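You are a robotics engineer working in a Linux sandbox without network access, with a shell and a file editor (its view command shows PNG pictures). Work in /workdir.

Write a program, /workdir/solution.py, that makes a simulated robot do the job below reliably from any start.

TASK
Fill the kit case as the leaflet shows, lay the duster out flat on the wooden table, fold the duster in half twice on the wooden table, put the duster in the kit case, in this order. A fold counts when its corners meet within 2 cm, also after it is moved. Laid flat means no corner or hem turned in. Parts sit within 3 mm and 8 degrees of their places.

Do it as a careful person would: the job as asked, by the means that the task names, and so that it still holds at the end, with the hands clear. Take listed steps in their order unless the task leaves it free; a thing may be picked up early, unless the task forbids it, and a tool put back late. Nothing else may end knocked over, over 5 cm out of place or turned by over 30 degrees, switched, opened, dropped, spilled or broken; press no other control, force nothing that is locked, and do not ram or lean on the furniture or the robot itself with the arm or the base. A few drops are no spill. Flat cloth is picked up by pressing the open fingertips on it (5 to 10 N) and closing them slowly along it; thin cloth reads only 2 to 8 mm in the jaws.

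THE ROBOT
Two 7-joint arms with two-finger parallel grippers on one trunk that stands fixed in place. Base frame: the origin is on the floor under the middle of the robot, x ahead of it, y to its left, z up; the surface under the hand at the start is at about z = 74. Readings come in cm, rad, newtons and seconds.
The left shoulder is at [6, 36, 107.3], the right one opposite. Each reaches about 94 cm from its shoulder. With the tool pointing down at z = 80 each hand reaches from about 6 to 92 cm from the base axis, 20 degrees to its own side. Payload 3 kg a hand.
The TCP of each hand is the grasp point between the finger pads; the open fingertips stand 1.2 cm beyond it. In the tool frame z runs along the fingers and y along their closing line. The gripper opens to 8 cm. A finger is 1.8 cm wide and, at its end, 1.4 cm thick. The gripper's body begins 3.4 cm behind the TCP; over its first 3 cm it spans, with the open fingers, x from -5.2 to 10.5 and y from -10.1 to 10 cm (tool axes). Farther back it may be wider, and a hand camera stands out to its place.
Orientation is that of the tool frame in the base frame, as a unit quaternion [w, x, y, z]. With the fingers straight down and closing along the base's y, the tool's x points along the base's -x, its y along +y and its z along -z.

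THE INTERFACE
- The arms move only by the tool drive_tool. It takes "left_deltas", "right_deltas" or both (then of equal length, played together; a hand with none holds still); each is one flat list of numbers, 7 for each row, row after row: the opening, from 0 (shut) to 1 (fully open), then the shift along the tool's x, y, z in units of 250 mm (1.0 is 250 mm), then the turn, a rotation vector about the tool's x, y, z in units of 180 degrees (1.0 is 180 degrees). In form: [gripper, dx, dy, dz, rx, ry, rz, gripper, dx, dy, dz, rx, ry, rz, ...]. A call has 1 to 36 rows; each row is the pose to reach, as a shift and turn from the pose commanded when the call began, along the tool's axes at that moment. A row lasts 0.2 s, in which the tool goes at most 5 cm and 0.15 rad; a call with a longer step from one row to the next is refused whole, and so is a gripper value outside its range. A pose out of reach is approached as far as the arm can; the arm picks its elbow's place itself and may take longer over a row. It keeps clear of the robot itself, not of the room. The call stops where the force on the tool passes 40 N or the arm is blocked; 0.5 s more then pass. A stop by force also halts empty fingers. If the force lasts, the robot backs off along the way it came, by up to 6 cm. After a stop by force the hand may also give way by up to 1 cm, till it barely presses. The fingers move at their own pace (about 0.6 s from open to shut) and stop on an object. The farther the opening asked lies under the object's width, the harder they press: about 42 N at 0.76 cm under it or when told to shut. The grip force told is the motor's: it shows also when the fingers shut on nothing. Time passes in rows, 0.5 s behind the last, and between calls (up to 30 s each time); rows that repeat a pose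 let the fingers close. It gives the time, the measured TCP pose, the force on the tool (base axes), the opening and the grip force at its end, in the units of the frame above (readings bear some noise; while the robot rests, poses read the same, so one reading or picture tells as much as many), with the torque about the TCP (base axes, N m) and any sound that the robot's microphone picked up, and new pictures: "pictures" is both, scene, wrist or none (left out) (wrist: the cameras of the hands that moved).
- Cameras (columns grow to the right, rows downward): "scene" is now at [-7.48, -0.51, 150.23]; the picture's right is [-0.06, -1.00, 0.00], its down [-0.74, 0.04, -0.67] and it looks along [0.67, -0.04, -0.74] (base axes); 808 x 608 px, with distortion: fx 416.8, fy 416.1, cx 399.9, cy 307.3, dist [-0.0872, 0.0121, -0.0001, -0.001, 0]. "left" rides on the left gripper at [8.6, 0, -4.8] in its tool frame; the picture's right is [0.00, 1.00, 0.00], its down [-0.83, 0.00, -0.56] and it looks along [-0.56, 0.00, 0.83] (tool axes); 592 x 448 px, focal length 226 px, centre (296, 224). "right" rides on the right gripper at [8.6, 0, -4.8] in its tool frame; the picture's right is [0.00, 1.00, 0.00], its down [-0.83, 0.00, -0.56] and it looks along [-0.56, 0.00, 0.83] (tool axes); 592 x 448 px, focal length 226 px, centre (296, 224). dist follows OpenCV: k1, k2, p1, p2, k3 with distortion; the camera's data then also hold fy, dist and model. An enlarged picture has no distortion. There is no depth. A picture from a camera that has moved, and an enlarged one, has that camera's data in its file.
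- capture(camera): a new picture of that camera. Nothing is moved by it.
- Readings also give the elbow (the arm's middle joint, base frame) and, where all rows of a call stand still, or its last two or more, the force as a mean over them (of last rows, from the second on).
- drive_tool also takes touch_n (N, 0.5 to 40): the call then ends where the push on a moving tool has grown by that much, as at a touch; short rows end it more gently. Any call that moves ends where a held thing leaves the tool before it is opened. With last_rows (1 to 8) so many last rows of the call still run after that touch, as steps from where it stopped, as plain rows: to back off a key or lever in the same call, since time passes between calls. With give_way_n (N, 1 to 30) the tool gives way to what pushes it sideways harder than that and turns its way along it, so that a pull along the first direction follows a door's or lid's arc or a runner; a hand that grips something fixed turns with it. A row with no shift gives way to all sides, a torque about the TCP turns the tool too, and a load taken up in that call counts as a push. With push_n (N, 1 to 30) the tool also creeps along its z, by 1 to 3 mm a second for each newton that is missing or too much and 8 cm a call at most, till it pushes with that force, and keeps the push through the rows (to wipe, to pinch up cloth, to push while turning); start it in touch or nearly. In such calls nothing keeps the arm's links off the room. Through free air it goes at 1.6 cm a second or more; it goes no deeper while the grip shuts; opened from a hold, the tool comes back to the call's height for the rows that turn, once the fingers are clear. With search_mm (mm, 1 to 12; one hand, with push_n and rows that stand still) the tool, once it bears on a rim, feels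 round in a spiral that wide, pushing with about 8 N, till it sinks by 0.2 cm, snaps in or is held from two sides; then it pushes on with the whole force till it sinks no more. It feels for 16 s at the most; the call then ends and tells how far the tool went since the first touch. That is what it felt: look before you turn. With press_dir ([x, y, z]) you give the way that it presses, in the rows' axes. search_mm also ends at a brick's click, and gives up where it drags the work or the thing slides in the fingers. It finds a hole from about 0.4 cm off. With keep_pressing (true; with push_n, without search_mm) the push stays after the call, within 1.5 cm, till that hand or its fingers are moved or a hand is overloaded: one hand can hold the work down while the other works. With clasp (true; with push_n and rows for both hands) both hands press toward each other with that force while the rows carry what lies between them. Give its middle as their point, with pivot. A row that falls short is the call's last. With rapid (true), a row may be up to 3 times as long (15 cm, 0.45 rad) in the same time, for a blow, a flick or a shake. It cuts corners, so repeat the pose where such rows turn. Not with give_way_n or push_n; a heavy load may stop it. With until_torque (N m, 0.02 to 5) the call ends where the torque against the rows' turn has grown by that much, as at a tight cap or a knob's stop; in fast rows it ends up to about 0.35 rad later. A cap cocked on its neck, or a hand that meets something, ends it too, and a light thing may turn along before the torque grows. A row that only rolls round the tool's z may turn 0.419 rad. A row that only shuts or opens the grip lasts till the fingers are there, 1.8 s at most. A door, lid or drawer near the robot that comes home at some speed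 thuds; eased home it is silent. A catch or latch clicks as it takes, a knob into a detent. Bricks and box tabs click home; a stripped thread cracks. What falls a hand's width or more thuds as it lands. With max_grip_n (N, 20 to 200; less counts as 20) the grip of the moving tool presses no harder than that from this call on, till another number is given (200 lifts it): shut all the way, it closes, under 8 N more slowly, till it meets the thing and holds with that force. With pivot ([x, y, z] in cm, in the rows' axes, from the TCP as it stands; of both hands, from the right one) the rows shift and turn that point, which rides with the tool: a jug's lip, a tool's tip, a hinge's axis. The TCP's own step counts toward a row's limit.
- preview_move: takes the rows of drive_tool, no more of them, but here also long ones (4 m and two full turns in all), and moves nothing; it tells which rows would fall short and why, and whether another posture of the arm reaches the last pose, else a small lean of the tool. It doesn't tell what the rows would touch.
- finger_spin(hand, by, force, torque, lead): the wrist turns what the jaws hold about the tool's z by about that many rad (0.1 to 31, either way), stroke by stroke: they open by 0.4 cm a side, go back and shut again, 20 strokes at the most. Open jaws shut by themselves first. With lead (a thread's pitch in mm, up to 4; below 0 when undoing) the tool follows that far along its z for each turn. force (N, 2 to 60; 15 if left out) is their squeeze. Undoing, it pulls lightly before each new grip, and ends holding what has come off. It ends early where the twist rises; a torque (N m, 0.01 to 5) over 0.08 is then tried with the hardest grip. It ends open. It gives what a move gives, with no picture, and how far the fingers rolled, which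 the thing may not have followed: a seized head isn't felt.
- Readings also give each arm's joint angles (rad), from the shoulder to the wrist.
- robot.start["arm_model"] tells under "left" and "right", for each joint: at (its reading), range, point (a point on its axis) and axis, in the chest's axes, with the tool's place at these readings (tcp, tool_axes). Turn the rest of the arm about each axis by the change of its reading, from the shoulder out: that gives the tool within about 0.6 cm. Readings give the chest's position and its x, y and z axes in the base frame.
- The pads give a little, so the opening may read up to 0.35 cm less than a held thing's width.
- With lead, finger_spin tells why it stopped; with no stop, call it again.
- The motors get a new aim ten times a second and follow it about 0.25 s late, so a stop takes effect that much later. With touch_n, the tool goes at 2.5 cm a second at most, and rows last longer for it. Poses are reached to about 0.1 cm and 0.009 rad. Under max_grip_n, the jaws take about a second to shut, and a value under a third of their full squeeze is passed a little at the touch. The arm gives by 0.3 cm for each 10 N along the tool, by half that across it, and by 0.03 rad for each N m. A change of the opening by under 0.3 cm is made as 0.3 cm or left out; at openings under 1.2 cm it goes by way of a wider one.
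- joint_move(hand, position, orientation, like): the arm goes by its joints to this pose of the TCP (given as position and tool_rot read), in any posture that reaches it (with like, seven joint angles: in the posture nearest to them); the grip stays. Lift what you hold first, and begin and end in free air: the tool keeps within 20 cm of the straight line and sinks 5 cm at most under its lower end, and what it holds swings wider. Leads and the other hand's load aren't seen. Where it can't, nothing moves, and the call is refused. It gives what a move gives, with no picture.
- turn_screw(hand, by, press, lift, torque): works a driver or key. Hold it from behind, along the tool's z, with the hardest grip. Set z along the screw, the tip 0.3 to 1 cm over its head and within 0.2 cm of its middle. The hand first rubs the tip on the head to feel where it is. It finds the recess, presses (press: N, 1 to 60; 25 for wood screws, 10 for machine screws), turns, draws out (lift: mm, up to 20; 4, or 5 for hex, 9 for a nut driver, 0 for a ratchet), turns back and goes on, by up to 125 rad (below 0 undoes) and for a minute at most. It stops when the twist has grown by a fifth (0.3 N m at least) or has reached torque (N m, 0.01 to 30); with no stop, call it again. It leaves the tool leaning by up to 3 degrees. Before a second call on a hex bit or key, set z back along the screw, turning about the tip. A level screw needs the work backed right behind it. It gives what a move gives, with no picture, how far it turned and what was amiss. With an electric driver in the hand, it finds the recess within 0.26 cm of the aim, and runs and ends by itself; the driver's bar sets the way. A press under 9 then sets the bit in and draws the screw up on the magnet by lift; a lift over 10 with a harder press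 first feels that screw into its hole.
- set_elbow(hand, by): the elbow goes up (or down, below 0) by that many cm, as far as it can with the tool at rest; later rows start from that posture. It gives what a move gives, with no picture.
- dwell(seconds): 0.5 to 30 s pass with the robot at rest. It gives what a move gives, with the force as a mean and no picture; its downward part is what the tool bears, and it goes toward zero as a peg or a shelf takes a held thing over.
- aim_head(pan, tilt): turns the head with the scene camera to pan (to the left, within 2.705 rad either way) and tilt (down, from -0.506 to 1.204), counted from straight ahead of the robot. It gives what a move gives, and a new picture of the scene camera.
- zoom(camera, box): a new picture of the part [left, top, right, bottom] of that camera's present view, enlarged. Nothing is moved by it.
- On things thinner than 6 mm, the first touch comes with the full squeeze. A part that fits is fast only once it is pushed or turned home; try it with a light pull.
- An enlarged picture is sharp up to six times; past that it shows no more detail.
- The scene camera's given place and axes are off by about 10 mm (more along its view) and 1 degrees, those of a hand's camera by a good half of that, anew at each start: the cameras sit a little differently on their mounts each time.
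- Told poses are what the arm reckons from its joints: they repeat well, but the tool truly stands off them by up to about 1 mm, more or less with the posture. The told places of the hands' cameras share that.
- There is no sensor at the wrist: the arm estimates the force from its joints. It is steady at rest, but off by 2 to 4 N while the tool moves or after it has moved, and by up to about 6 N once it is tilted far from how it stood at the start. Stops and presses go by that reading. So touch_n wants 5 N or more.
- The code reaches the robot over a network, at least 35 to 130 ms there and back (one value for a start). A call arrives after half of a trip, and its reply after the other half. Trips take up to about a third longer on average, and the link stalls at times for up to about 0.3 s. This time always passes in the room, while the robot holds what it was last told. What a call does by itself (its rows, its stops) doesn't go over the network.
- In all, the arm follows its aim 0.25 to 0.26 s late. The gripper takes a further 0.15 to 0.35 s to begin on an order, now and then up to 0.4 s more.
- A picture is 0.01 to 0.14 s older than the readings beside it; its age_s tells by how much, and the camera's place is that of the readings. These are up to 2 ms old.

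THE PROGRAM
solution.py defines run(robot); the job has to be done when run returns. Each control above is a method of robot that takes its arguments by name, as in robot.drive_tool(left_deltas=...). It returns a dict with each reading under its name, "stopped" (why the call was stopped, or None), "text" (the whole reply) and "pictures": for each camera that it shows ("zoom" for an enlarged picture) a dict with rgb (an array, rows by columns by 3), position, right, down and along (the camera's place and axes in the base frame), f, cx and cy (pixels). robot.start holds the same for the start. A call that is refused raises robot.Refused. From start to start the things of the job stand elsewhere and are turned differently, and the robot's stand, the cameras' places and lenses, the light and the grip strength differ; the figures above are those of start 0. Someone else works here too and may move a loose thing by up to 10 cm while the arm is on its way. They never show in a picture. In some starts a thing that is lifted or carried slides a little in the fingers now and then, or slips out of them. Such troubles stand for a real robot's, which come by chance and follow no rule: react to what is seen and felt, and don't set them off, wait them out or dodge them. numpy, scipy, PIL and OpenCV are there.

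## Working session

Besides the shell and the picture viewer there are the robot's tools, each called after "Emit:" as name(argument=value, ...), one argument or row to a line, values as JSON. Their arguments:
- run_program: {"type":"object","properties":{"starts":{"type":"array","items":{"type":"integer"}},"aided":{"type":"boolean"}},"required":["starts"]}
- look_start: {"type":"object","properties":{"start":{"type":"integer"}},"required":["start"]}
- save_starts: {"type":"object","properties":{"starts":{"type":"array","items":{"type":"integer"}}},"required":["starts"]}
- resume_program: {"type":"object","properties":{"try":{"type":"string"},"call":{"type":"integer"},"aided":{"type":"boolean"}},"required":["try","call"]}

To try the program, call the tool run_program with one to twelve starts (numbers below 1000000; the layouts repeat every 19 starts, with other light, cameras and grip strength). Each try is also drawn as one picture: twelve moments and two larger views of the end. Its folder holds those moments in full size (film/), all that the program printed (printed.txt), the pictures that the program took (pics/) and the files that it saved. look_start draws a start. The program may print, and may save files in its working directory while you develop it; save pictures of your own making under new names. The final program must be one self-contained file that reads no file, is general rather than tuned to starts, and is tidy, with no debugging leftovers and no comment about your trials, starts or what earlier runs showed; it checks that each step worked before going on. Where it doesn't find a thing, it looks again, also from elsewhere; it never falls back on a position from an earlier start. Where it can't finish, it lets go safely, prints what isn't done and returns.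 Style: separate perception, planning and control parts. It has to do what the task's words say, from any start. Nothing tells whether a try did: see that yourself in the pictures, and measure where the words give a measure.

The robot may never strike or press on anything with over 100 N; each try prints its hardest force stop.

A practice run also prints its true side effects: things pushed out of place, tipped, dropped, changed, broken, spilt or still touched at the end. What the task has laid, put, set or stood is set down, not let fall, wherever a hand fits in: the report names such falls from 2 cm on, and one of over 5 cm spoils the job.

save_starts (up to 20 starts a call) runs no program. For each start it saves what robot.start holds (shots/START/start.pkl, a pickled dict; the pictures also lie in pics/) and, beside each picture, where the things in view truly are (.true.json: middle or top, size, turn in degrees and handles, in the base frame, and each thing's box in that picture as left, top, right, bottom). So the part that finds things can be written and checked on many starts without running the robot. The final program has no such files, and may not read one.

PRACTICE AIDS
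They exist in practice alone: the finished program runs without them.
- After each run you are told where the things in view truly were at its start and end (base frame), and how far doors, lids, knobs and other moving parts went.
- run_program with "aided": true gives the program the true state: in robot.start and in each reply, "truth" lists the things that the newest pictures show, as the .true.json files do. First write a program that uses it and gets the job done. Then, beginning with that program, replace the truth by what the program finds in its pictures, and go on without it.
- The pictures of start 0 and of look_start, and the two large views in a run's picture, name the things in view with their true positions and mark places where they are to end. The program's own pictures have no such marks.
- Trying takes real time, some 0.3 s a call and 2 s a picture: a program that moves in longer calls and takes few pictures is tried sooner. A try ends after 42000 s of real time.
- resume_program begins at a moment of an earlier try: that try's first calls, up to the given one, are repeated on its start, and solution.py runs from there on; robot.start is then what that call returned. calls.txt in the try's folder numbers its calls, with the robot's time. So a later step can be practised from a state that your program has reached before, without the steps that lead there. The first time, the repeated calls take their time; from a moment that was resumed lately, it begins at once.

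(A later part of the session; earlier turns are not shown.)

```bash
cd /workdir && for s in 0 1 2 3 5 7 9 11 15 16 17 18; do echo "== $s"; grep -E "^(VARIANT|LOOK|PINCH|FOLD|TRAY|SPAN)|STOP" runs/010_start$s/log.txt | sed -E 's/\(\[\[.*\]\], ([0-9.]+), ([0-9.]+)\)/\1 \2/' | cut -c1-150 | grep -v SPAN; done; grep -h SPAN runs/010_start1/log.txt
```

```text
== 0
VARIANT {'skew': 30, 'rows': 8, 'grip': 25, 'wipe': 1} table 35.20000000000006 [ 76.5  -36.35  78.7    5.6 ]
LOOK 1 x t 39.2 call 28 area 211 short 25.6 0.21 80.1
PINCH drag () {'left': 0.42}
LOOK 2 drag t 66.9 call 39 area 443 short 24.3 0.42 78.1
PINCH aq () {'left': 0.36, 'right': 0.23}
LOOK 3 aq t 105.7 call 52 area 408 short 14.6 0.39 77.8
PINCH hem () {'left': 0.3, 'right': 0.27}
   #58 t=125.0 r13 {'touch_n': 6} l [ 59.25  20.37 107.28] a=[-149    0    0] F=[-2 -7  2] w=0.3 | r [ 59.2  -12.91 107.21] a=[151   0   0] F=[0 5 0] 
LOOK 4 hem t 142.2 call 64 area 379 short 16.1 0.37 77.9
PINCH hem () {'left': 0.18, 'right': 0.27}
   #70 t=157.7 r13 {'touch_n': 6} l [ 43.24  19.35 108.38] a=[-11   0   0] F=[-1 -4  1] w=0.18 | r [ 43.12 -11.7  108.42] a=[34  0  0] F=[0 4 0] w=0.2
LOOK 5 hem t 171.8 call 76 area 679 short 15.2 0.62 76.7
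PINCH hem () {'left': 0.43, 'right': 0.36}
   #82 t=188.2 r13 {'touch_n': 6} l [ 43.22  17.29 107.9 ] a=[-30   0   0] F=[-1 -4  2] w=0.43 | r [ 43.21  -9.69 107.88] a=[31  0  0] F=[1 2 0] w=0.3
LOOK 6 hem t 203.9 call 88 area 703 short 14.7 0.64 76.4
PINCH hem () {'left': 0.42, 'right': 0.26}
   #94 t=219.9 r12 {'touch_n': 6} l [ 43.11  17.36 108.07] a=[-29   0   0] F=[-2 -4  3] w=0.43 | r [ 43.15  -9.65 108.08] a=[31  0  0] F=[1 3 0] w=0.2
LOOK 7 hem t 234.1 call 100 area 739 short 14.4 0.68 77.0
PINCH hem () {'left': 0.43, 'right': 0.24}
   #106 t=249.8 r13 {'touch_n': 6} l [ 43.24  17.93 107.83] a=[-28   0   0] F=[-1 -6  2] w=0.43 | r [ 43.31 -10.39 107.92] a=[32  0  0] F=[0 4 0] w=0.
LOOK 8 hem t 266.0 call 112 area 782 short 13.8 0.71 76.1
PINCH hem () {'left': 0.0, 'right': 0.23}
PINCH hem (8.0,) {'left': 0.23}
   #123 t=291.0 r12 {'touch_n': 6} l [ 59.2   16.53 107.21] a=[-131    0    0] F=[-1 -6  1] w=0.23 | r [ 59.15  -9.12 107.24] a=[154   0   0] F=[0 3 1
LOOK 9 hem t 308.0 call 129 area 1077 short 3.0 0.97 75.2
PINCH fold1 () {'left': 0.0, 'right': 0.23}
== 1
VARIANT {'skew': 30, 'rows': 8, 'grip': 25, 'wipe': 0} table 35.20000000000006 [ 78.85 -58.49  73.36 -16.84]
LOOK 1 x t 39.1 call 28 area 207 short 23.5 0.21 79.7
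PINCH drag () {'left': 0.52}
LOOK 2 drag t 64.5 call 39 area 322 short 20.3 0.31 78.5
PINCH aq () {'left': 0.33, 'right': 0.48}
   #45 t=83.8 r13 {'touch_n': 6} l [ 59.19  14.51 110.68] a=[-119    0    0] F=[-2 -4 -1] w=0.33 | r [ 59.21 -14.62 110.61] a=[51  0  0] F=[ 4  4 -2] 
LOOK 3 aq t 101.5 call 52 area 346 short 25.6 0.35 77.5
PINCH hem () {'left': 0.33, 'right': 0.26}
   #58 t=118.8 r13 {'touch_n': 6} l [ 59.07  15.71 107.22] a=[-158    0    0] F=[-1 -2  0] w=0.33 | r [ 59.28 -15.64 107.2 ] a=[142   0   0] F=[ 0  6 
LOOK 4 hem t 135.8 call 64 area 394 short 23.7 0.38 77.5
PINCH hem () {'left': 0.3, 'right': 0.0}
   #69 t=145.8 r2  r [49.78 -3.17 76.69] a=[65  0 -1] F=[ 0  1 -1] w=5.48 STOP in row 2 (right hand): the arm was blocked; the commanded pose is now t
PINCH hem (8.0,) {'right': 0.3}
   #75 t=155.9 r12 {'touch_n': 6} l [ 43.12  10.15 107.25] a=[-60  -1   0] F=[ 0 -2  0] w=0.26 | r [ 43.33 -10.13 107.27] a=[30  0  0] F=[ 2  5 -1] w=
LOOK 5 hem t 171.4 call 81 area 444 short 23.0 0.44 77.4
PINCH hem () {'left': 0.33, 'right': 0.26}
   #87 t=189.2 r13 {'touch_n': 6} l [ 59.3   16.11 108.05] a=[30  0  0] F=[ 0 -3  0] w=0.33 | r [ 59.29 -16.18 108.07] a=[150   0   0] F=[ 3  4 -1] w=
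LOOK 6 hem t 205.6 call 93 area 457 short 20.0 0.43 78.0
PINCH hem () {'left': 0.48, 'right': 0.22}
   #99 t=220.6 r13 {'touch_n': 6} l [ 43.13  12.71 107.89] a=[-48   0   0] F=[-1 -5 -1] w=0.48 | r [ 43.28 -12.61 107.91] a=[28  0  0] F=[ 1  5 -1] w=
LOOK 7 hem t 236.4 call 105 area 463 short 18.9 0.44 77.0
PINCH hem () {'left': 0.3, 'right': 0.26}
   #111 t=253.2 r13 {'touch_n': 6} l [ 59.23  13.9  108.3 ] a=[30  0  0] F=[-1 -4  0] w=0.3 | r [ 59.18 -13.85 108.22] a=[150   0   0] F=[ 3  6 -1] w=
LOOK 8 hem t 271.0 call 117 area 593 short 17.0 0.55 77.3
PINCH hem () {'left': 0.0, 'right': 0.26}
PINCH hem (8.0,) {'left': 0.22}
   #128 t=294.4 r13 {'touch_n': 6} l [ 43.11  12.08 107.63] a=[-31   0   0] F=[-1 -4  0] w=0.22 | r [ 43.2 -12.2 107.7] a=[44  0  0] F=[ 2  5 -1] w=0.
LOOK 9 hem t 309.5 call 134 area 870 short 10.2 0.8 76.1
PINCH hem () {'left': 0.26, 'right': 0.26}
   #140 t=325.3 r13 {'touch_n': 6} l [ 59.16  13.33 108.73] a=[-11   0   0] F=[ 0 -4  0] w=0.26 | r [ 59.16 -13.17 108.73] a=[109   0   0] F=[ 2  3 -2
LOOK 10 hem t 341.2 call 146 area 1041 short 1.9 0.95 75.6
PINCH fold1 () {'left': 0.26, 'right': 0.18}
LOOK 11 fold1 t 371.3 call 159 area 533 short 19.0 0.5 75.9
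FOLD1 {'skew': 30, 'rows': 8, 'grip': 25, 'wipe': 0} [ 5.9 35.3 32.6 30.6 27.9  2.7]
PINCH fold2 (8,) {'right': 0.22}
LOOK 12 fold2 t 396.8 call 172 area 258 short 19.2 0.25 78.1
FOLD2 {'skew': 30, 'rows': 8, 'grip': 25, 'wipe': 0} [2.6 2.3 6.  0.3 5.  4.9]
PINCH carry (7,) {'right': 0.22}
LOOK 13 tray t 430.8 call 185 area 142 short 26.3 0.22 81.6
TRAY {'skew': 30, 'rows': 8, 'grip': 25, 'wipe': 0} [11.6 13.5  2.4  8.9 13.4 15.9]
== 2
VARIANT {'skew': 0, 'rows': 8, 'grip': 0, 'wipe': 1} table 30.100000000000048 [ 71.1  -38.14  66.71   3.63]
LOOK 1 x t 38.9 call 28 area 212 short 24.0 0.21 80.1
PINCH drag () {'left': 0.41}
LOOK 2 drag t 63.8 call 39 area 334 short 18.7 0.32 78.5
PINCH aq () {'left': 0.71, 'right': 0.2}
   #45 t=81.1 r13 {'touch_n': 6} l [ 54.11  16.17 107.34] a=[-151    0    0] F=[-1 -5 -2] w=0.71 | r [ 53.96 -16.26 107.33] a=[126  -1   0] F=[-1  4  
LOOK 3 aq t 98.5 call 51 area 345 short 21.7 0.34 77.6
PINCH hem () {'left': 0.61, 'right': 0.54}
   #57 t=116.4 r13 {'touch_n': 6} l [ 54.15  14.18 110.56] a=[-176    0    0] F=[-1 -4 -2] w=0.65 | r [ 54.1  -14.06 110.51] a=[5 0 0] F=[-1  3  1] w=
LOOK 4 hem t 135.7 call 64 area 414 short 15.5 0.39 77.2
PINCH drag () {'left': 0.0}
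PINCH drag (8.0,) {'left': 0.27}
LOOK 5 drag t 169.0 call 80 area 260 short 28.7 0.26 78.7
PINCH aq () {'left': 0.27, 'right': 0.41}
   #86 t=186.6 r13 {'touch_n': 6} l [ 54.09  14.38 107.29] a=[-155    0    0] F=[-1 -5 -2] w=0.27 | r [ 53.97 -14.63 107.28] a=[125   0   0] F=[0 3 0]
LOOK 6 aq t 203.2 call 92 area 279 short 25.8 0.29 78.0
PINCH drag () {'left': 0.0}
PINCH drag (8.0,) {'left': 0.31}
LOOK 7 drag t 235.8 call 108 area 320 short 27.3 0.33 77.3
PINCH aq () {'left': 0.27, 'right': 0.65}
   #114 t=252.6 r12 {'touch_n': 6} l [ 54.07  13.81 109.89] a=[-21   0   0] F=[ 0 -3 -2] w=0.27 | r [ 54.1  -13.56 109.82] a=[126   0   0] F=[2 4 0] w
LOOK 8 aq t 268.9 call 120 area 353 short 25.7 0.35 77.3
PINCH hem () {'left': 0.27, 'right': 0.2}
   #126 t=282.6 r13 {'touch_n': 6} l [ 54.03  13.42 110.44] a=[-6  0  0] F=[ 0 -4 -3] w=0.27 | r [ 54.08 -13.48 110.2 ] a=[24  0  0] F=[-1  3  1] w=0.
LOOK 9 hem t 297.2 call 132 area 736 short 10.2 0.69 76.4
   #135 t=308.6 r12 {'push_n': 7.0} l [53.17 12.13 75.48] a=[-151    0    0] F=[ 0 -2 -2] w=1.36 | r [ 53.14 -12.79  75.59] a=[13 -1  0] F=[-2  0  2] 
PINCH hem () {'left': 0.0, 'right': 0.2}
   #141 t=316.6 r12 {'push_n': 8.0} l [53.64 10.33 75.46] a=[-151    0    0] F=[0 0 0] w=1.09 STOP in row 10 (left hand): the arm was blocked (arm nea
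PINCH hem (8.0,) {'left': 0.24}
   #145 t=323.8 r13 {'touch_n': 6} l [ 37.96  11.92 110.13] a=[-150    0    0] F=[ 0 -4 -3] w=0.24 | r [ 38.09 -12.1  110.  ] a=[14  0  0] F=[0 2 1] w
LOOK 10 hem t 341.9 call 151 area 932 short 5.7 0.86 76.9
PINCH fold1 () {'left': 0.2, 'right': 0.31}
LOOK 11 fold1 t 374.7 call 164 area 507 short 17.2 0.48 76.8
FOLD1 {'skew': 0, 'rows': 8, 'grip': 0, 'wipe': 1} [32.8 34.2  0.7  3.8 32.2 33.5]
PINCH fold2 (8,) {'right': 0.58}
LOOK 12 fold2 t 405.0 call 178 area 266 short 18.8 0.26 78.1
FOLD2 {'skew': 0, 'rows': 8, 'grip': 0, 'wipe': 1} [3.1 5.2 2.1 2.6 2.  3.2]
PINCH carry (7,) {'right': 0.41}
LOOK 13 tray t 442.6 call 190 area 276 short 17.4 0.26 78.2
TRAY {'skew': 0, 'rows': 8, 'grip': 0, 'wipe': 1} [6.6 7.1 4.6 8.2 5.5 3. ]
== 3
VARIANT {'skew': 0, 'rows': 8, 'grip': 25, 'wipe': 1} table 40.00000000000007 [ 77.14 -18.74  85.88  22.35]
LOOK 1 x t 36.4 call 28 area 216 short 24.7 0.22 80.2
PINCH drag () {'left': 0.34}
LOOK 2 drag t 63.1 call 39 area 421 short 28.7 0.39 78.1
PINCH aq () {'left': 0.3, 'right': 0.23}
   #45 t=81.5 r13 {'touch_n': 6} l [ 63.91  27.14 110.62] a=[-78   0   0] F=[ 1 -3 -1] w=0.28 | r [ 63.97  -9.62 110.48] a=[127   0   0] F=[0 4 0] w=0
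LOOK 3 aq t 99.0 call 52 area 470 short 33.0 0.45 77.2
PINCH hem () {'left': 0.0, 'right': 0.48}
PINCH hem (8.0,) {'left': 0.24}
   #63 t=122.6 r13 {'touch_n': 6} l [ 48.06  19.48 108.11] a=[-57   0   0] F=[ 1 -3  0] w=0.24 | r [ 48.07  -1.85 108.05] a=[137   0   0] F=[0 4 1] w=
LOOK 4 hem t 138.9 call 69 area 894 short 7.2 0.82 76.9
   #73 t=151.3 r1  l [44.95 17.54 76.07] a=[-14   0   0] F=[1 0 0] w=0.0 | r [48.14 -2.34 76.19] a=[151   0   0] F=[3 2 1] w=0.28 STOP in row 1 (left 
PINCH hem () {'left': 0.0, 'right': 0.28}
PINCH hem (8.0,) {'left': 0.26}
   #80 t=164.1 r13 {'touch_n': 6} l [ 63.95  20.96 109.41] a=[-24   0   0] F=[ 2 -3  0] w=0.28 | r [ 63.92  -3.73 109.26] a=[141   0   0] F=[-1  4  2]
LOOK 5 hem t 181.6 call 87 area 1040 short 1.7 0.96 75.6
PINCH hem () {'left': 0.25, 'right': 0.25}
   #93 t=196.1 r13 {'touch_n': 6} l [ 48.    21.06 109.05] a=[6 0 0] F=[ 2 -2  0] w=0.25 | r [ 48.03  -3.73 109.11] a=[36  0  0] F=[-1  5  1] w=0.25 S
LOOK 6 hem t 212.9 call 100 area 1098 short 0.4 1.0 75.0
PINCH fold1 () {'left': 0.25, 'right': 0.25}
LOOK 7 fold1 t 239.8 call 113 area 554 short 16.9 0.51 75.1
FOLD1 {'skew': 0, 'rows': 8, 'grip': 25, 'wipe': 1} [32.8 32.9  0.7  0.4 33.1 33.2]
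PINCH fold2 (8,) {'right': 0.22}
LOOK 8 fold2 t 268.3 call 127 area 365 short 14.6 0.35 77.3
FOLD2 {'skew': 0, 'rows': 8, 'grip': 25, 'wipe': 1} [22.4 15.6 14.5 17.2 20.   3.1]
PINCH carry (7,) {'right': 0.43}
LOOK 9 tray t 299.1 call 139 area 252 short 25.5 0.24 79.0
TRAY {'skew': 0, 'rows': 8, 'grip': 25, 'wipe': 1} [10.3  5.9  7.7 10.9 10.4  2.1]
== 5
VARIANT {'skew': 30, 'rows': 4, 'grip': 0, 'wipe': 0} table 30.100000000000048 [ 78.78 -59.98  66.86 -19.71]
LOOK 1 x t 40.7 call 28 area 197 short 23.6 0.2 80.6
PINCH drag () {'left': 0.46}
LOOK 2 drag t 65.7 call 39 area 389 short 21.5 0.36 78.6
PINCH aq () {'left': 0.36, 'right': 0.17}
   #45 t=81.6 r13 {'touch_n': 6} l [ 54.07  13.69 110.52] a=[-77   0   0] F=[-1 -3  0] w=0.3 | r [ 54.16 -13.57 110.61] a=[120   0   0] F=[1 2 1] w=0.
LOOK 3 aq t 99.6 call 52 area 617 short 23.3 0.57 77.6
PINCH hem () {'left': 0.29, 'right': 0.32}
   #58 t=117.0 r13 {'touch_n': 6} l [ 54.22  13.63 107.67] a=[-150    0    1] F=[-2 -6 -2] w=0.29 | r [ 54.12 -13.59 107.66] a=[150   0   0] F=[-1  3 
LOOK 4 hem t 135.0 call 64 area 651 short 21.6 0.6 76.6
PINCH hem () {'left': 0.15, 'right': 0.29}
   #70 t=151.1 r13 {'touch_n': 6} l [ 38.12  12.89 107.5 ] a=[-28   0  -1] F=[ 0 -5 -1] w=0.15 | r [ 38.11 -12.97 107.51] a=[47  0  0] F=[0 2 1] w=0.2
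LOOK 5 hem t 165.7 call 76 area 1059 short 1.4 0.97 75.6
PINCH hem () {'left': 0.23, 'right': 0.0}
PINCH hem (8.0,) {'right': 0.0}
PINCH hem (8.0,) {'right': 0.25}
   #92 t=197.8 r13 {'touch_n': 6} l [ 54.19  11.37 109.07] a=[-143    0    0] F=[ 0 -4  0] w=0.23 | r [ 53.98 -11.42 109.17] a=[-167    0    0] F=[1 0
LOOK 6 hem t 218.8 call 99 area 1078 short 1.1 0.98 75.2
PINCH fold1 () {'left': 0.25, 'right': 0.0}
== 7
VARIANT {'skew': 30, 'rows': 4, 'grip': 0, 'wipe': 0} table 45.10000000000008 [ 91.   -29.8   88.8   12.15]
LOOK 1 x t 40.5 call 28 area 246 short 23.4 0.24 79.8
PINCH drag () {'left': 0.44}
LOOK 2 drag t 68.4 call 39 area 376 short 21.2 0.35 79.3
PINCH aq () {'left': 0.44, 'right': 0.22}
   #45 t=85.4 r13 {'touch_n': 6} l [ 69.02  18.24 108.51] a=[-14   0   0] F=[ 1 -3  0] w=0.44 | r [ 69.03 -10.57 108.47] a=[ 67 -10   0] F=[0 3 1] w=0
LOOK 3 aq t 100.3 call 51 area 719 short 21.4 0.66 77.0
PINCH hem () {'left': 0.0, 'right': 0.24}
PINCH hem (8.0,) {'left': 0.24}
   #62 t=124.6 r12 {'touch_n': 6} l [ 53.18  16.42 107.3 ] a=[-30   0   0] F=[ 1 -3  2] w=0.24 | r [ 53.06  -8.93 107.28] a=[45  0  0] F=[ 0  4 -1] w=
LOOK 4 hem t 140.1 call 68 area 1064 short 1.1 0.98 76.0
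PINCH hem () {'left': 0.29, 'right': 0.0}
PINCH hem (8.0,) {'right': 0.0}
PINCH hem (8.0,) {'right': 0.31}
   #84 t=174.0 r12 {'touch_n': 6} l [ 69.12  15.81 109.21] a=[-144    0    0] F=[ 1 -2  0] w=0.24 | r [ 69.06  -8.18 109.19] a=[-154    0    0] F=[0 2
LOOK 5 hem t 194.0 call 91 area 1027 short 3.6 0.94 75.6
PINCH fold1 () {'left': 0.24, 'right': 0.0}
== 9
VARIANT {'skew': 0, 'rows': 4, 'grip': 25, 'wipe': 0} table 40.00000000000007 [ 85.8  -39.05  88.     2.9 ]
LOOK 1 x t 41.0 call 28 area 220 short 22.7 0.22 80.7
PINCH drag () {'left': 0.42}
LOOK 2 drag t 71.3 call 39 area 367 short 17.4 0.34 80.3
PINCH aq () {'left': 0.99, 'right': 0.2}
   #45 t=89.0 r13 {'touch_n': 6} l [ 63.98  17.12 110.23] a=[-36   0   0] F=[-1 -4  0] w=0.6 | r [ 63.97  -9.36 110.22] a=[128   0   0] F=[0 5 0] w=0.
LOOK 3 aq t 108.5 call 52 area 514 short 20.2 0.48 78.7
PINCH hem () {'left': 0.27, 'right': 0.22}
   #58 t=122.0 r12 {'touch_n': 6} l [ 48.13  15.82 109.48] a=[ 7  0 -1] F=[-2 -5 -2] w=0.27 | r [ 48.    -8.01 109.43] a=[37  0  0] F=[-1  4  0] w=0.2
LOOK 4 hem t 137.7 call 65 area 1072 short 1.1 0.98 75.2
PINCH hem () {'left': 0.24, 'right': 0.07}
PINCH hem (8.0,) {'right': 0.27}
   #76 t=161.1 r13 {'touch_n': 6} l [ 63.96  15.58 109.56] a=[-142    0    0] F=[ 0 -3 -2] w=0.25 | r [ 63.89  -7.81 109.49] a=[24  0  1] F=[-1  4  1]
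LOOK 5 hem t 179.0 call 83 area 1057 short 2.1 0.97 75.7
PINCH fold1 () {'left': 0.27, 'right': 0.18}
LOOK 6 fold1 t 207.2 call 96 area 536 short 17.9 0.5 75.9
FOLD1 {'skew': 0, 'rows': 4, 'grip': 25, 'wipe': 0} [ 3.  34.  33.  31.7 30.7  1.4]
PINCH fold2 (8,) {'right': 0.22}
LOOK 7 fold2 t 234.1 call 109 area 349 short 17.8 0.33 78.2
FOLD2 {'skew': 0, 'rows': 4, 'grip': 25, 'wipe': 0} [15.9 19.4  3.7 21.  17.  16.2]
PINCH carry (7,) {'right': 0.22}
LOOK 8 tray t 265.6 call 121 area 201 short 24.6 0.23 80.6
TRAY {'skew': 0, 'rows': 4, 'grip': 25, 'wipe': 0} [14.5 13.6  2.9  3.8 12.4 11.1]
== 11
VARIANT {'skew': 0, 'rows': 4, 'grip': 0, 'wipe': 0} table 35.20000000000006 [ 81.55 -33.29  76.06   8.36]
LOOK 1 x t 41.7 call 28 area 229 short 22.7 0.23 80.2
PINCH drag () {'left': 0.49}
LOOK 2 drag t 67.1 call 39 area 295 short 21.6 0.29 78.5
PINCH aq () {'left': 0.35, 'right': 0.28}
   #45 t=84.0 r13 {'touch_n': 6} l [ 59.13  14.93 107.16] a=[-28   0   1] F=[ 0 -5  0] w=0.35 | r [ 59.16 -14.76 107.28] a=[62  0  0] F=[2 5 1] w=0.28
LOOK 3 aq t 102.3 call 51 area 550 short 13.7 0.51 77.4
PINCH hem () {'left': 0.42, 'right': 0.28}
   #57 t=117.0 r12 {'touch_n': 6} l [ 43.18  14.78 109.74] a=[-33   0   0] F=[ 0 -4  1] w=0.42 | r [ 43.12 -14.66 109.74] a=[-3  0  0] F=[ 2  5 -1] w=
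LOOK 4 hem t 133.3 call 63 area 686 short 15.0 0.63 76.9
PINCH hem () {'left': 0.21, 'right': 0.0}
PINCH hem (8.0,) {'right': 0.24}
   #74 t=158.9 r13 {'touch_n': 6} l [ 58.94  12.06 110.55] a=[-172    0    0] F=[ 0 -4 -1] w=0.21 | r [ 59.18 -12.16 110.45] a=[53  0  0] F=[1 4 1] w=
LOOK 5 hem t 178.4 call 81 area 868 short 7.6 0.8 77.5
PINCH hem () {'left': 0.24, 'right': 0.21}
   #87 t=194.8 r13 {'touch_n': 6} l [ 43.2   12.22 110.  ] a=[-146    0    0] F=[ 0 -2 -1] w=0.24 | r [ 43.39 -12.23 110.09] a=[19  0  0] F=[2 5 0] w=
LOOK 6 hem t 213.1 call 94 area 1059 short 1.5 0.98 75.1
PINCH hem () {'left': 0.24, 'right': 0.0}
PINCH hem (8.0,) {'right': 0.28}
   #105 t=238.4 r13 {'touch_n': 6} l [ 59.2   11.71 109.57] a=[-141    0    0] F=[ 1 -3  0] w=0.24 | r [ 59.11 -11.86 109.66] a=[24  0  0] F=[0 4 0] w
LOOK 7 hem t 257.6 call 112 area 1086 short 0.7 0.99 75.0
PINCH fold1 () {'left': 0.28, 'right': 0.28}
LOOK 8 fold1 t 288.6 call 125 area 547 short 17.1 0.51 75.3
FOLD1 {'skew': 0, 'rows': 4, 'grip': 0, 'wipe': 0} [33.  33.4  0.4  0.6 33.3 33.7]
PINCH fold2 (8,) {'right': 0.24}
LOOK 9 fold2 t 325.4 call 138 area 325 short 17.7 0.31 78.5
FOLD2 {'skew': 0, 'rows': 4, 'grip': 0, 'wipe': 0} [ 6.2 17.6 13.6 12.5 17.  21. ]
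PINCH carry (7,) {'right': 0.21}
LOOK 10 tray t 357.4 call 150 area 205 short 24.6 0.22 80.8
TRAY {'skew': 0, 'rows': 4, 'grip': 0, 'wipe': 0} [ 1.  15.1 14.7 14.1 13.9  4.8]
== 15
VARIANT {'skew': 30, 'rows': 8, 'grip': 25, 'wipe': 1} table 25.000000000000036 [ 69.19 -28.12  62.62  13.36]
LOOK 1 x t 39.9 call 28 area 229 short 22.0 0.23 80.2
PINCH drag () {'left': 0.49}
LOOK 2 drag t 66.3 call 39 area 381 short 27.7 0.35 77.6
PINCH aq () {'left': 0.41, 'right': 0.27}
   #45 t=82.3 r13 {'touch_n': 6} l [ 48.87  18.55 107.22] a=[-60   0   0] F=[ 0 -4  1] w=0.35 | r [ 49.06 -10.91 107.29] a=[45  0  0] F=[-1  1  1] w=0
LOOK 3 aq t 100.6 call 51 area 753 short 16.4 0.7 76.5
PINCH hem () {'left': 0.22, 'right': 0.24}
   #57 t=117.8 r12 {'touch_n': 6} l [ 32.93  16.37 107.37] a=[156   1   0] F=[ 1 -4  1] w=0.22 | r [ 32.95  -8.85 107.36] a=[66 12  0] F=[-1  4  0] w=
LOOK 4 hem t 136.1 call 63 area 1011 short 4.0 0.94 75.8
PINCH hem () {'left': 0.0, 'right': 0.24}
PINCH hem (8.0,) {'left': 0.24}
   #74 t=161.4 r13 {'touch_n': 6} l [ 49.01  16.66 107.29] a=[-131    0    0] F=[ 2 -4  0] w=0.24 | r [ 48.97  -8.98 107.26] a=[154   0   0] F=[0 3 1]
LOOK 5 hem t 180.4 call 80 area 1067 short 1.5 0.98 74.9
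PINCH fold1 () {'left': 0.24, 'right': 0.24}
LOOK 6 fold1 t 209.0 call 93 area 541 short 17.4 0.53 75.2
FOLD1 {'skew': 30, 'rows': 8, 'grip': 25, 'wipe': 1} [ 0.6 33.1 31.4 33.2 31.6  2.6]
PINCH fold2 (8,) {'right': 0.59}
LOOK 7 fold2 t 244.0 call 107 area 279 short 16.9 0.27 77.3
FOLD2 {'skew': 30, 'rows': 8, 'grip': 25, 'wipe': 1} [0.7 1.  1.6 1.  1.3 2.3]
PINCH carry (7,) {'right': 0.35}
LOOK 8 tray t 279.9 call 119 area 137 short 27.2 0.26 77.3
TRAY {'skew': 30, 'rows': 8, 'grip': 25, 'wipe': 1} [3.1 3.8 0.9 2.7 2.7 4. ]
== 16
VARIANT {'skew': 30, 'rows': 8, 'grip': 0, 'wipe': 0} table 40.00000000000007 [ 83.2  -34.9   81.     7.05]
LOOK 1 x t 34.4 call 28 area 232 short 22.9 0.22 80.3
PINCH drag () {'left': 0.41}
LOOK 2 drag t 61.3 call 39 area 314 short 21.2 0.3 77.9
PINCH aq () {'left': 0.33, 'right': 0.26}
   #45 t=78.1 r12 {'touch_n': 6} l [ 63.99  26.38 107.85] a=[-6  0  0] F=[-1 -4  0] w=0.33 | r [ 63.83  -8.68 107.89] a=[59  0  0] F=[1 5 1] w=0.26 ST
LOOK 3 aq t 91.6 call 51 area 624 short 21.6 0.59 78.2
PINCH hem () {'left': 0.15, 'right': 0.37}
   #57 t=106.1 r13 {'touch_n': 6} l [ 47.99  21.67 107.22] a=[-26   0   0] F=[ 0 -3  0] w=0.15 | r [ 48.11  -4.12 107.25] a=[65  0  0] F=[0 3 2] w=0.3
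LOOK 4 hem t 121.2 call 63 area 1031 short 3.3 0.95 75.4
PINCH hem () {'left': 0.22, 'right': 0.0}
PINCH hem (8.0,) {'right': 0.22}
   #74 t=147.6 r12 {'touch_n': 6} l [ 63.82  20.91 107.29] a=[-155    0    0] F=[-1 -3 -1] w=0.22 | r [ 63.97  -3.15 107.32] a=[131   0   0] F=[-1  4 
LOOK 5 hem t 165.7 call 80 area 1060 short 2.0 0.97 75.2
PINCH fold1 () {'left': 0.22, 'right': 0.22}
LOOK 6 fold1 t 193.5 call 93 area 536 short 17.6 0.5 75.6
FOLD1 {'skew': 30, 'rows': 8, 'grip': 0, 'wipe': 0} [32.9 32.9  1.7  0.4 31.4 31.5]
PINCH fold2 (8,) {'right': 0.59}
LOOK 7 fold2 t 225.7 call 106 area 278 short 16.9 0.27 76.3
FOLD2 {'skew': 30, 'rows': 8, 'grip': 0, 'wipe': 0} [0.5 1.9 1.3 1.6 1.2 2.8]
PINCH carry (7,) {'right': 0.67}
LOOK 8 tray t 259.7 call 118 area 249 short 18.4 0.24 78.4
TRAY {'skew': 30, 'rows': 8, 'grip': 0, 'wipe': 0} [1.7 3.5 3.  2.1 3.4 5.5]
== 17
VARIANT {'skew': 30, 'rows': 8, 'grip': 25, 'wipe': 1} table 25.000000000000036 [ 65.92 -42.36  72.49  -0.88]
LOOK 1 x t 37.7 call 28 area 210 short 25.8 0.2 80.3
PINCH drag () {'left': 0.45}
LOOK 2 drag t 64.1 call 39 area 409 short 21.0 0.38 77.8
PINCH aq () {'left': 0.31, 'right': 0.25}
   #45 t=80.3 r13 {'touch_n': 6} l [ 48.86  13.65 109.88] a=[-85   0   0] F=[ 1  0 -1] w=0.28 | r [ 48.82 -13.55 109.81] a=[110   0   0] F=[1 1 0] w=0
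LOOK 3 aq t 100.8 call 52 area 544 short 25.4 0.52 77.5
PINCH hem () {'left': 0.0, 'right': 0.34}
PINCH hem (8.0,) {'left': 0.25}
   #63 t=126.0 r13 {'touch_n': 6} l [ 32.95  11.92 108.44] a=[10  0  0] F=[ 1 -4  0] w=0.25 | r [ 33.01 -11.69 108.57] a=[54  0  0] F=[1 5 0] w=0.34 S
LOOK 4 hem t 142.1 call 70 area 909 short 5.3 0.84 77.4
PINCH hem () {'left': 0.17, 'right': 0.0}
PINCH hem (8.0,) {'right': 0.25}
   #81 t=165.8 r13 {'touch_n': 6} l [ 48.88  13.21 107.19] a=[25  0  0] F=[ 0 -2 -1] w=0.17 | r [ 48.94 -12.94 107.4 ] a=[129   0   0] F=[3 3 0] w=0.2
LOOK 5 hem t 182.3 call 87 area 1059 short 1.3 0.97 75.4
PINCH hem () {'left': 0.25, 'right': 0.0}
PINCH hem (8.0,) {'right': 0.0}
PINCH hem (8.0,) {'right': 0.25}
   #103 t=211.8 r13 {'touch_n': 6} l [ 32.94  15.05 107.34] a=[-40   0   0] F=[ 0 -5  1] w=0.25 | r [ 32.97 -14.97 107.16] a=[85  0  0] F=[0 5 2] w=0.
LOOK 6 hem t 226.5 call 109 area 1089 short 0.5 1.0 74.8
PINCH fold1 () {'left': 0.25, 'right': 0.22}
LOOK 7 fold1 t 253.7 call 122 area 543 short 17.5 0.51 75.5
FOLD1 {'skew': 30, 'rows': 8, 'grip': 25, 'wipe': 1} [ 0.5 33.8 33.8 33.3 33.3  0.5]
PINCH fold2 (8,) {'right': 0.0}
== 18
VARIANT {'skew': 30, 'rows': 4, 'grip': 25, 'wipe': 0} table 40.30000000000007 [ 77.98 -31.76  85.64   9.54]
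LOOK 1 x t 37.1 call 28 area 218 short 22.2 0.21 81.3
PINCH drag () {'left': 0.46}
LOOK 2 drag t 63.7 call 39 area 501 short 13.0 0.46 77.8
PINCH aq () {'left': 0.46, 'right': 0.24}
   #45 t=81.3 r13 {'touch_n': 6} l [ 64.33  25.13 109.02] a=[4 0 0] F=[-1 -4  0] w=0.46 | r [ 64.26  -7.74 108.97] a=[134   0   0] F=[-1  4  0] w=0.24
LOOK 3 aq t 102.6 call 52 area 323 short 24.1 0.32 77.8
PINCH hem () {'left': 1.05, 'right': 0.35}
   #58 t=116.0 r12 {'touch_n': 6} l [ 48.24  22.94 107.64] a=[-30   0   0] F=[ 0 -4  0] w=0.49 | r [ 48.33  -5.39 107.59] a=[30  0  0] F=[-1  3  0] w=
LOOK 4 hem t 131.3 call 64 area 594 short 24.3 0.54 77.4
PINCH hem () {'left': 0.27, 'right': 0.0}
PINCH hem (8.0,) {'right': 0.24}
   #75 t=154.6 r13 {'touch_n': 6} l [ 64.37  21.06 107.19] a=[25  0  0] F=[ 0 -3 -1] w=0.27 | r [ 64.26  -3.87 107.22] a=[130   0   0] F=[-1  2  1] w=
   #77 t=165.0 r7 {'push_n': 4.0} l [45.36 22.17 75.44] a=[25  0  0] F=[0 0 0] w=3.67 | r [44.3  -3.82 75.53] a=[131   0  -1] F=[-1  1 -1] w=4.67 STOP
   #80 t=170.9 r19  l [ 52.79  12.14 108.95] a=[ 6 15  0] F=[ 0 -2 -1] w=7.97 | r [ 44.33 -25.6  104.41] a=[33  0  0] F=[-2 -1  0] w=7.99 STOP in row 
LOOK 5 hem t 170.9 call 81 area 1074 short 2.0 0.98 74.9
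PINCH hem () {'left': 0.0, 'right': 0.24}
PINCH hem (8.0,) {'left': 0.84}
   #92 t=191.6 r13 {'touch_n': 6} l [ 48.34  21.55 107.29] a=[-30   0   0] F=[ 0 -3 -1] w=0.86 | r [ 48.17  -4.08 107.12] a=[46  0  0] F=[-1  3 -1] w=
   #97 t=206.3 r11  l [ 55.28   8.87 115.83] a=[ 0 19  0] F=[-1 -1 -1] w=7.99 | r [ 44.77 -32.71 109.82] a=[ 1 -1  0] F=[ 0  1 -1] w=7.99 STOP in row 
LOOK 6 hem t 206.3 call 98 area 1073 short 1.3 0.98 75.1
PINCH fold1 () {'left': 0.3, 'right': 0.3}
   #110 t=236.7 r14  l [ 55.07   8.77 115.82] a=[-1 19  1] F=[-1  0 -1] w=7.99 | r [ 44.39 -32.98 109.95] a=[1 0 0] F=[0 0 0] w=7.99 STOP in row 14 (r
LOOK 7 fold1 t 236.7 call 111 area 542 short 17.3 0.5 75.6
FOLD1 {'skew': 30, 'rows': 4, 'grip': 25, 'wipe': 0} [ 0.5 32.7 31.5 33.2 32.   1.2]
PINCH fold2 (8,) {'right': 0.22}
LOOK 8 fold2 t 267.9 call 124 area 301 short 20.6 0.29 78.3
FOLD2 {'skew': 30, 'rows': 4, 'grip': 25, 'wipe': 0} [14.6 12.3  1.1 19.8 14.3 11.3]
PINCH carry (7,) {'right': 0.22}
LOOK 9 tray t 297.9 call 136 area 176 short 23.2 0.19 82.3
TRAY {'skew': 30, 'rows': 4, 'grip': 25, 'wipe': 0} [13.1  8.   5.   9.3  8.1  5.3]
SPAN 26 every row is in reach
SPAN 24 every row is in reach
SPAN 22 every row is in reach
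SPAN 20 every row is in reach
```

```bash
cd /workdir && cat dev/tops.py && python3 dev/tops.py 010 0.45 1 10 0 1 2 11
```

```text
import sys, glob, cv2, numpy as np
# usage: tops.py run-prefix scale first last [starts...]
run, sc, a, b = sys.argv[1], float(sys.argv[2]), int(sys.argv[3]), int(sys.argv[4])
dirs = sorted(glob.glob(f'runs/{run}_*'), key=lambda d: int(''.join(ch for ch in d.split('start')[1].split('_')[0] if ch.isdigit())))
if len(sys.argv) > 5: dirs = [d for d in dirs if d.split('start')[1] in sys.argv[5:]]
rows = []
for d in dirs:
    r = []
    for f in sorted(glob.glob(d + '/top_*.*g'))[a:b]:
        im = cv2.resize(cv2.imread(f), None, fx=sc, fy=sc, interpolation=cv2.INTER_AREA)
        cv2.putText(im, d.split('start')[1] + ' ' + f.split('top_')[1][:-4], (3, 12), 0, .42, (255, 255, 255), 1)
        r.append(im)
    if r:
        H = max(i.shape[0] for i in r)
        rows.append(np.hstack([np.pad(i, ((0, H - i.shape[0]), (0, 2), (0, 0))) for i in r]))
W = max(r.shape[1] for r in rows)
out = np.vstack([np.pad(r, ((0, 2), (0, W - r.shape[1]), (0, 0))) for r in rows])
cv2.imwrite('v/a.png', out); print(out.shape)
(756, 1701, 3)
```

View /workdir/v/a.png

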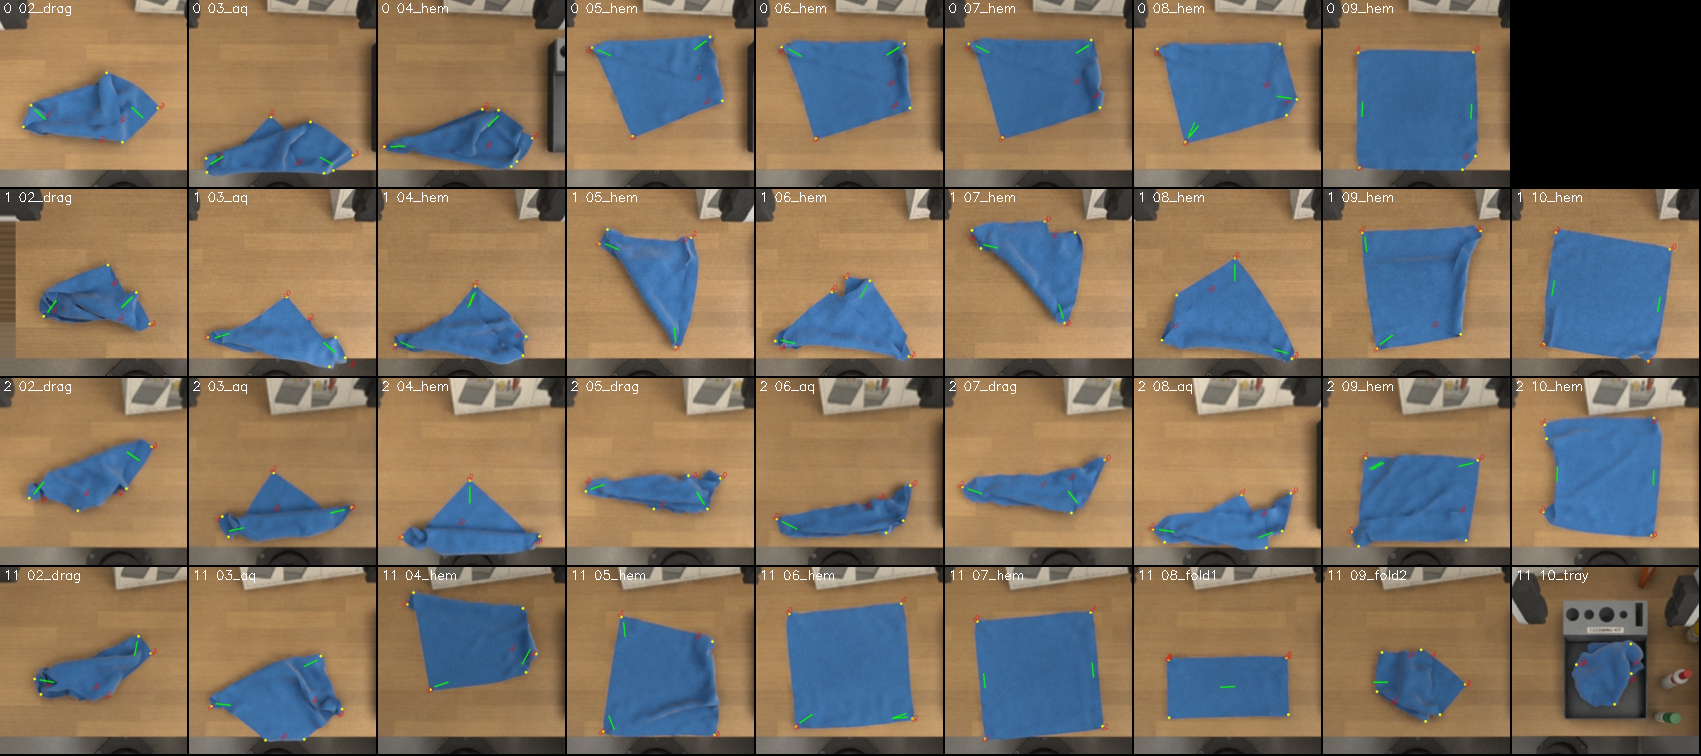

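```bash
cd /workdir && python3 dev/tops.py 010 0.45 1 10 3 5 7 9 15 16 17 18
```

```text
(1512, 1512, 3)
```

View /workdir/v/a.png

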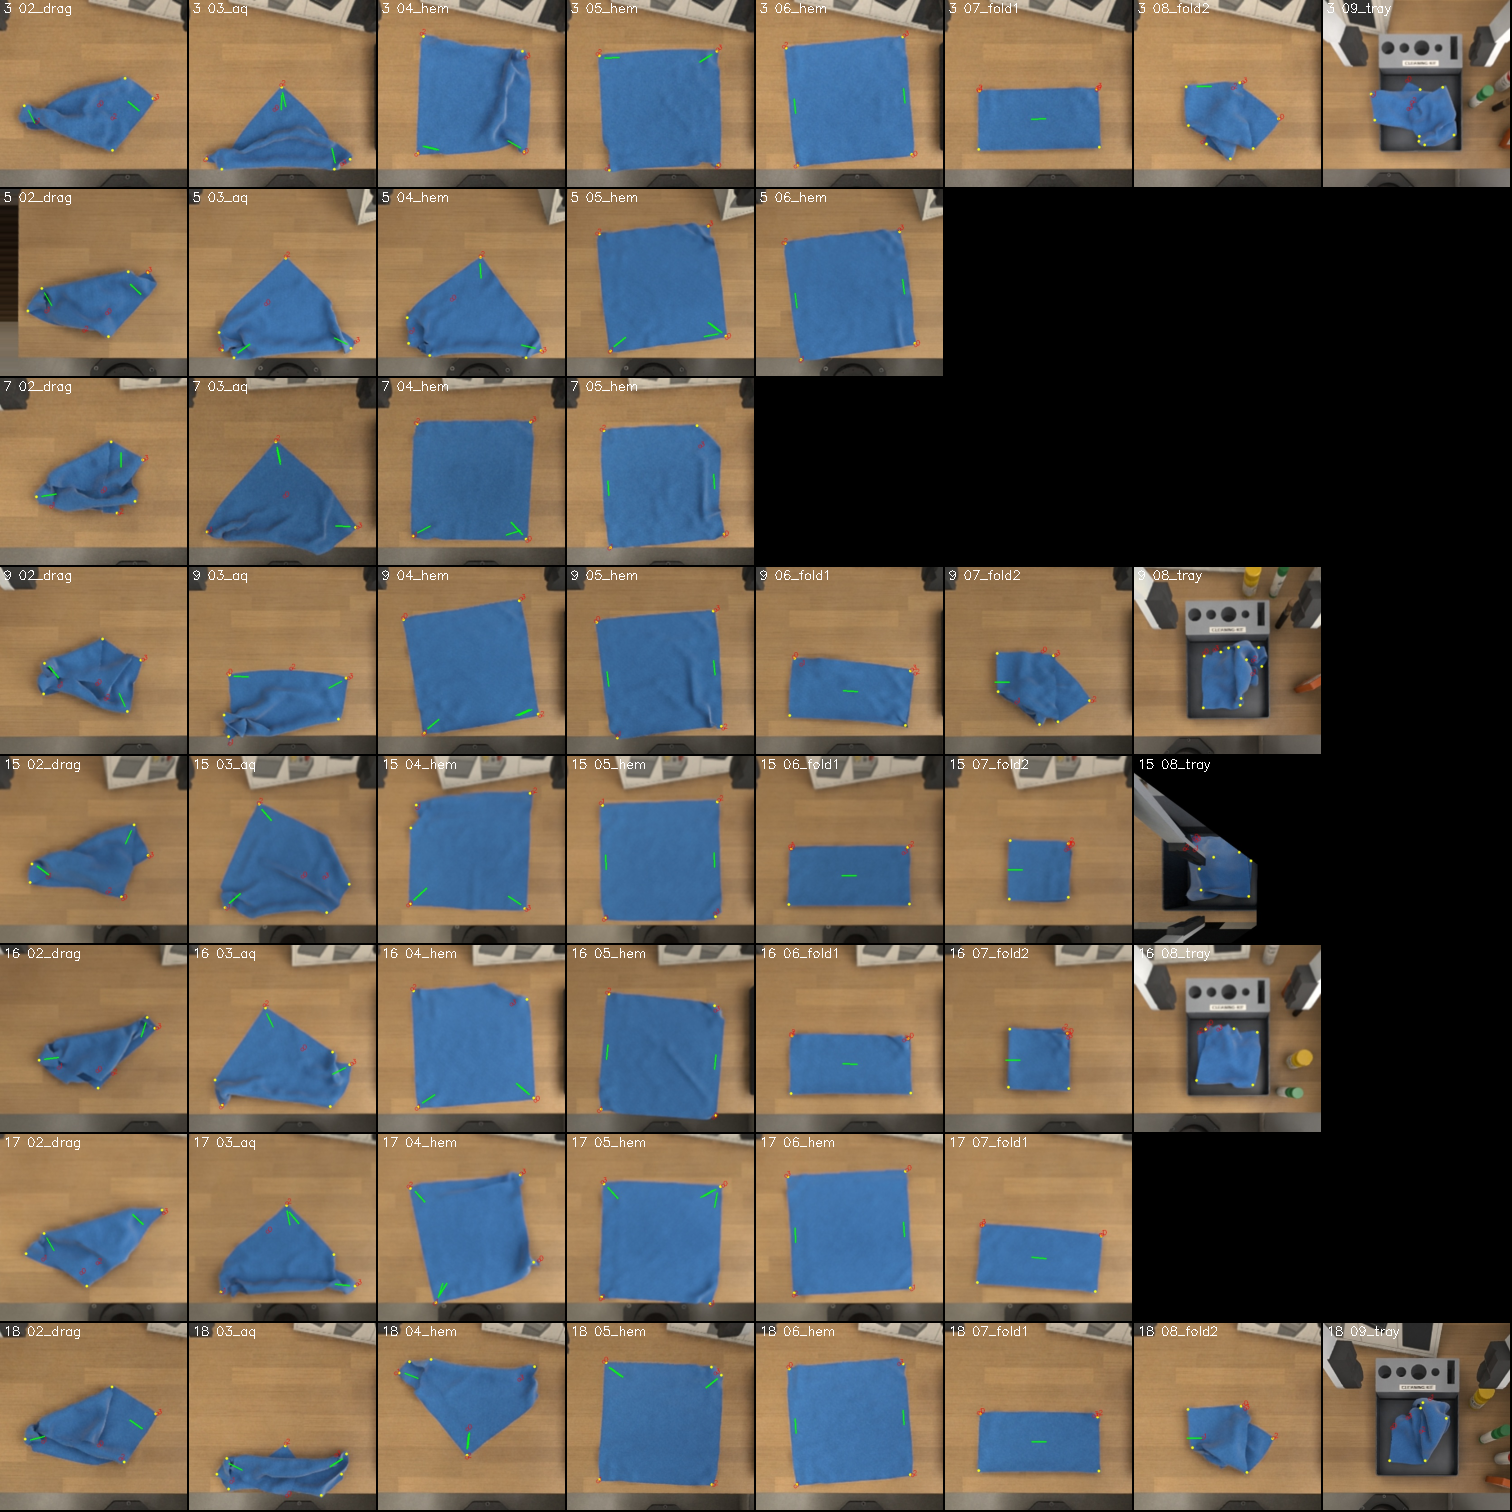

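```bash
cd /workdir && python3 - <<'E'
import pickle, cv2, numpy as np, glob
ims=[]
for s in (15,16):
    for f in ('top_07_fold2.jpg','top_08_tray.jpg'):
        im=cv2.imread(f'runs/010_start{s}/{f}'); h=im.shape[0]
        ims.append(cv2.resize(im[h//2-60:h//2+200,h//2-130:h//2+130] if 'fold' in f else im[h//2-100:h//2+160,h//2-130:h//2+130],(420,420),interpolation=cv2.INTER_CUBIC))
top=np.hstack(ims)
print(sorted(glob.glob('runs/010_start16/pics/*scene*png')), glob.glob('runs/010_start16/film/*'))
sc=[cv2.imread(f) for f in sorted(glob.glob('runs/010_start16/pics/*scene*png'))[-3:]]
bot=np.hstack([cv2.resize(i[100:500,200:733],(560,420)) for i in sc])
cv2.imwrite('v/a.png',np.vstack([top,bot]))
E
grep -A30 "^FOLD1" runs/010_start16/log.txt | cut -c1-200 | grep -v SPAN
```

```text
['runs/010_start16/pics/000_scene.png', 'runs/010_start16/pics/110_scene.png', 'runs/010_start16/pics/126_scene.png', 'runs/010_start16/pics/141_scene.png'] ['runs/010_start16/film/10_238s.png', 'runs/010_start16/film/06_121s.png', 'runs/010_start16/film/05_97s.png', 'runs/010_start16/film/01_17s.png', 'runs/010_start16/film/09_210s.png', 'runs/010_start16/film/00_0s.png', 'runs/010_start16/film/03_55s.png', 'runs/010_start16/film/07_146s.png', 'runs/010_start16/film/08_177s.png', 'runs/010_start16/film/11_263s.png', 'runs/010_start16/film/02_34s.png', 'runs/010_start16/film/04_75s.png']
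FOLD1 {'skew': 30, 'rows': 8, 'grip': 0, 'wipe': 0} [32.9 32.9  1.7  0.4 31.4 31.5]
   #94 t=196.3 r9  l [ 34.01  42.08 111.99] a=[0 0 0] F=[-1  0  1] w=7.99 
   #95 t=200.2 r16  r [53.92  8.97 79.05] a=[-1  0  0] F=[1 1 1] w=4.96 
   #96 t=201.4 r3  r [53.93  8.92 76.04] a=[-1  0  0] F=[0 0 1] w=4.96 
   #97 t=210.0 r12 {'push_n': 8} r [53.68  9.04 75.46] a=[0 0 0] F=[1 1 8] w=0.63 
   #98 t=210.8 r1  r [53.46  9.01 75.92] a=[0 0 0] F=[0 2 0] w=0.59 
PINCH fold2 (8,) {'right': 0.59}
   #99 t=214.0 r13  r [54.96  0.86 91.69] a=[0 0 0] F=[-1  1  1] w=0.59 
   #101 t=218.3 r18  r [55.04 18.75 76.  ] a=[0 0 0] F=[0 0 2] w=0.67 
   #102 t=219.5 r1  r [55.02 18.75 75.86] a=[0 0 0] F=[-1  1  1] w=4.0 
   #103 t=220.7 r3  r [55.   18.78 81.98] a=[0 0 0] F=[0 2 1] w=4.0 
   #104 t=221.6 r2  r [55.01 18.72 87.99] a=[0 0 0] F=[0 1 1] w=4.0 
   #105 t=225.7 r13  l [ 54.9    8.92 115.98] a=[ 0 20  0] F=[ 0 -1  0] w=7.99 | r [ 44.05 -33.2  109.93] a=[0 0 0] F=[0 2 1] w=7.99 
LOOK 7 fold2 t 225.7 call 106 area 278 short 16.9 ([[62.5, 3.3, 74.9], [62.4, 3.8, 74.3], [63.7, 4.8, 74.1], [61.2, 3.5, 74.6]], 0.27, 76.3)
  hems []
FOLD2 {'skew': 30, 'rows': 8, 'grip': 0, 'wipe': 0} [0.5 1.9 1.3 1.6 1.2 2.8]
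   #107 t=228.4 r9  l [ 33.87  41.93 111.89] a=[0 0 0] F=[1 0 0] w=7.99 
   #108 t=232.7 r18  r [55.04 18.9  79.09] a=[0 0 0] F=[-1  0  0] w=5.0 
   #109 t=233.9 r3  r [55.04 18.84 76.06] a=[0 0 0] F=[0 1 2] w=5.0 
   #110 t=237.9 r12 {'push_n': 7} r [54.74 18.9  75.62] a=[0 0 0] F=[0 2 8] w=0.78 
   #111 t=238.7 r1  r [54.62 18.79 76.29] a=[0 0 0] F=[-2  1  2] w=0.67 
PINCH carry (7,) {'right': 0.67}
   #112 t=246.3 r35  r [ 64.42 -28.86  94.09] a=[90  0  0] F=[-2  1  2] w=0.41 
   #114 t=251.9 r22  r [ 49.59 -29.02  76.83] a=[90  0 -1] F=[ 2  0 11] w=0.52 
   #115 t=255.3 r1  r [ 49.65 -28.88  77.24] a=[90  0 -1] F=[0 1 1] w=2.44 
   #116 t=256.3 r2  r [ 49.44 -29.17  80.97] a=[90  0  0] F=[ 0 -1  0] w=2.44 
   #117 t=259.7 r14  r [ 53.91 -28.85 100.06] a=[ 0 20  0] F=[0 1 0] w=7.96 
LOOK 8 tray t 259.7 call 118 area 249 short 18.4 ([[64.8, -23.6, 74.7], [63.3, -22.9, 74.9], [62.6, -20.9, 74.5], [63.4, -26.3, 75.2]], 0.24, 78.4)
TRAY {'skew': 30, 'rows': 8, 'grip': 0, 'wipe': 0} [1.7 3.5 3.  2.1 3.4 5.5]
   #119 t=262.3 r9  l [ 54.84  13.89 100.17] a=[0 0 0] F=[-1  1  1] w=7.99 | r [ 54.94 -13.99  99.98] a=[0 0 0] F=[-1  1  2] w=7.96 
```

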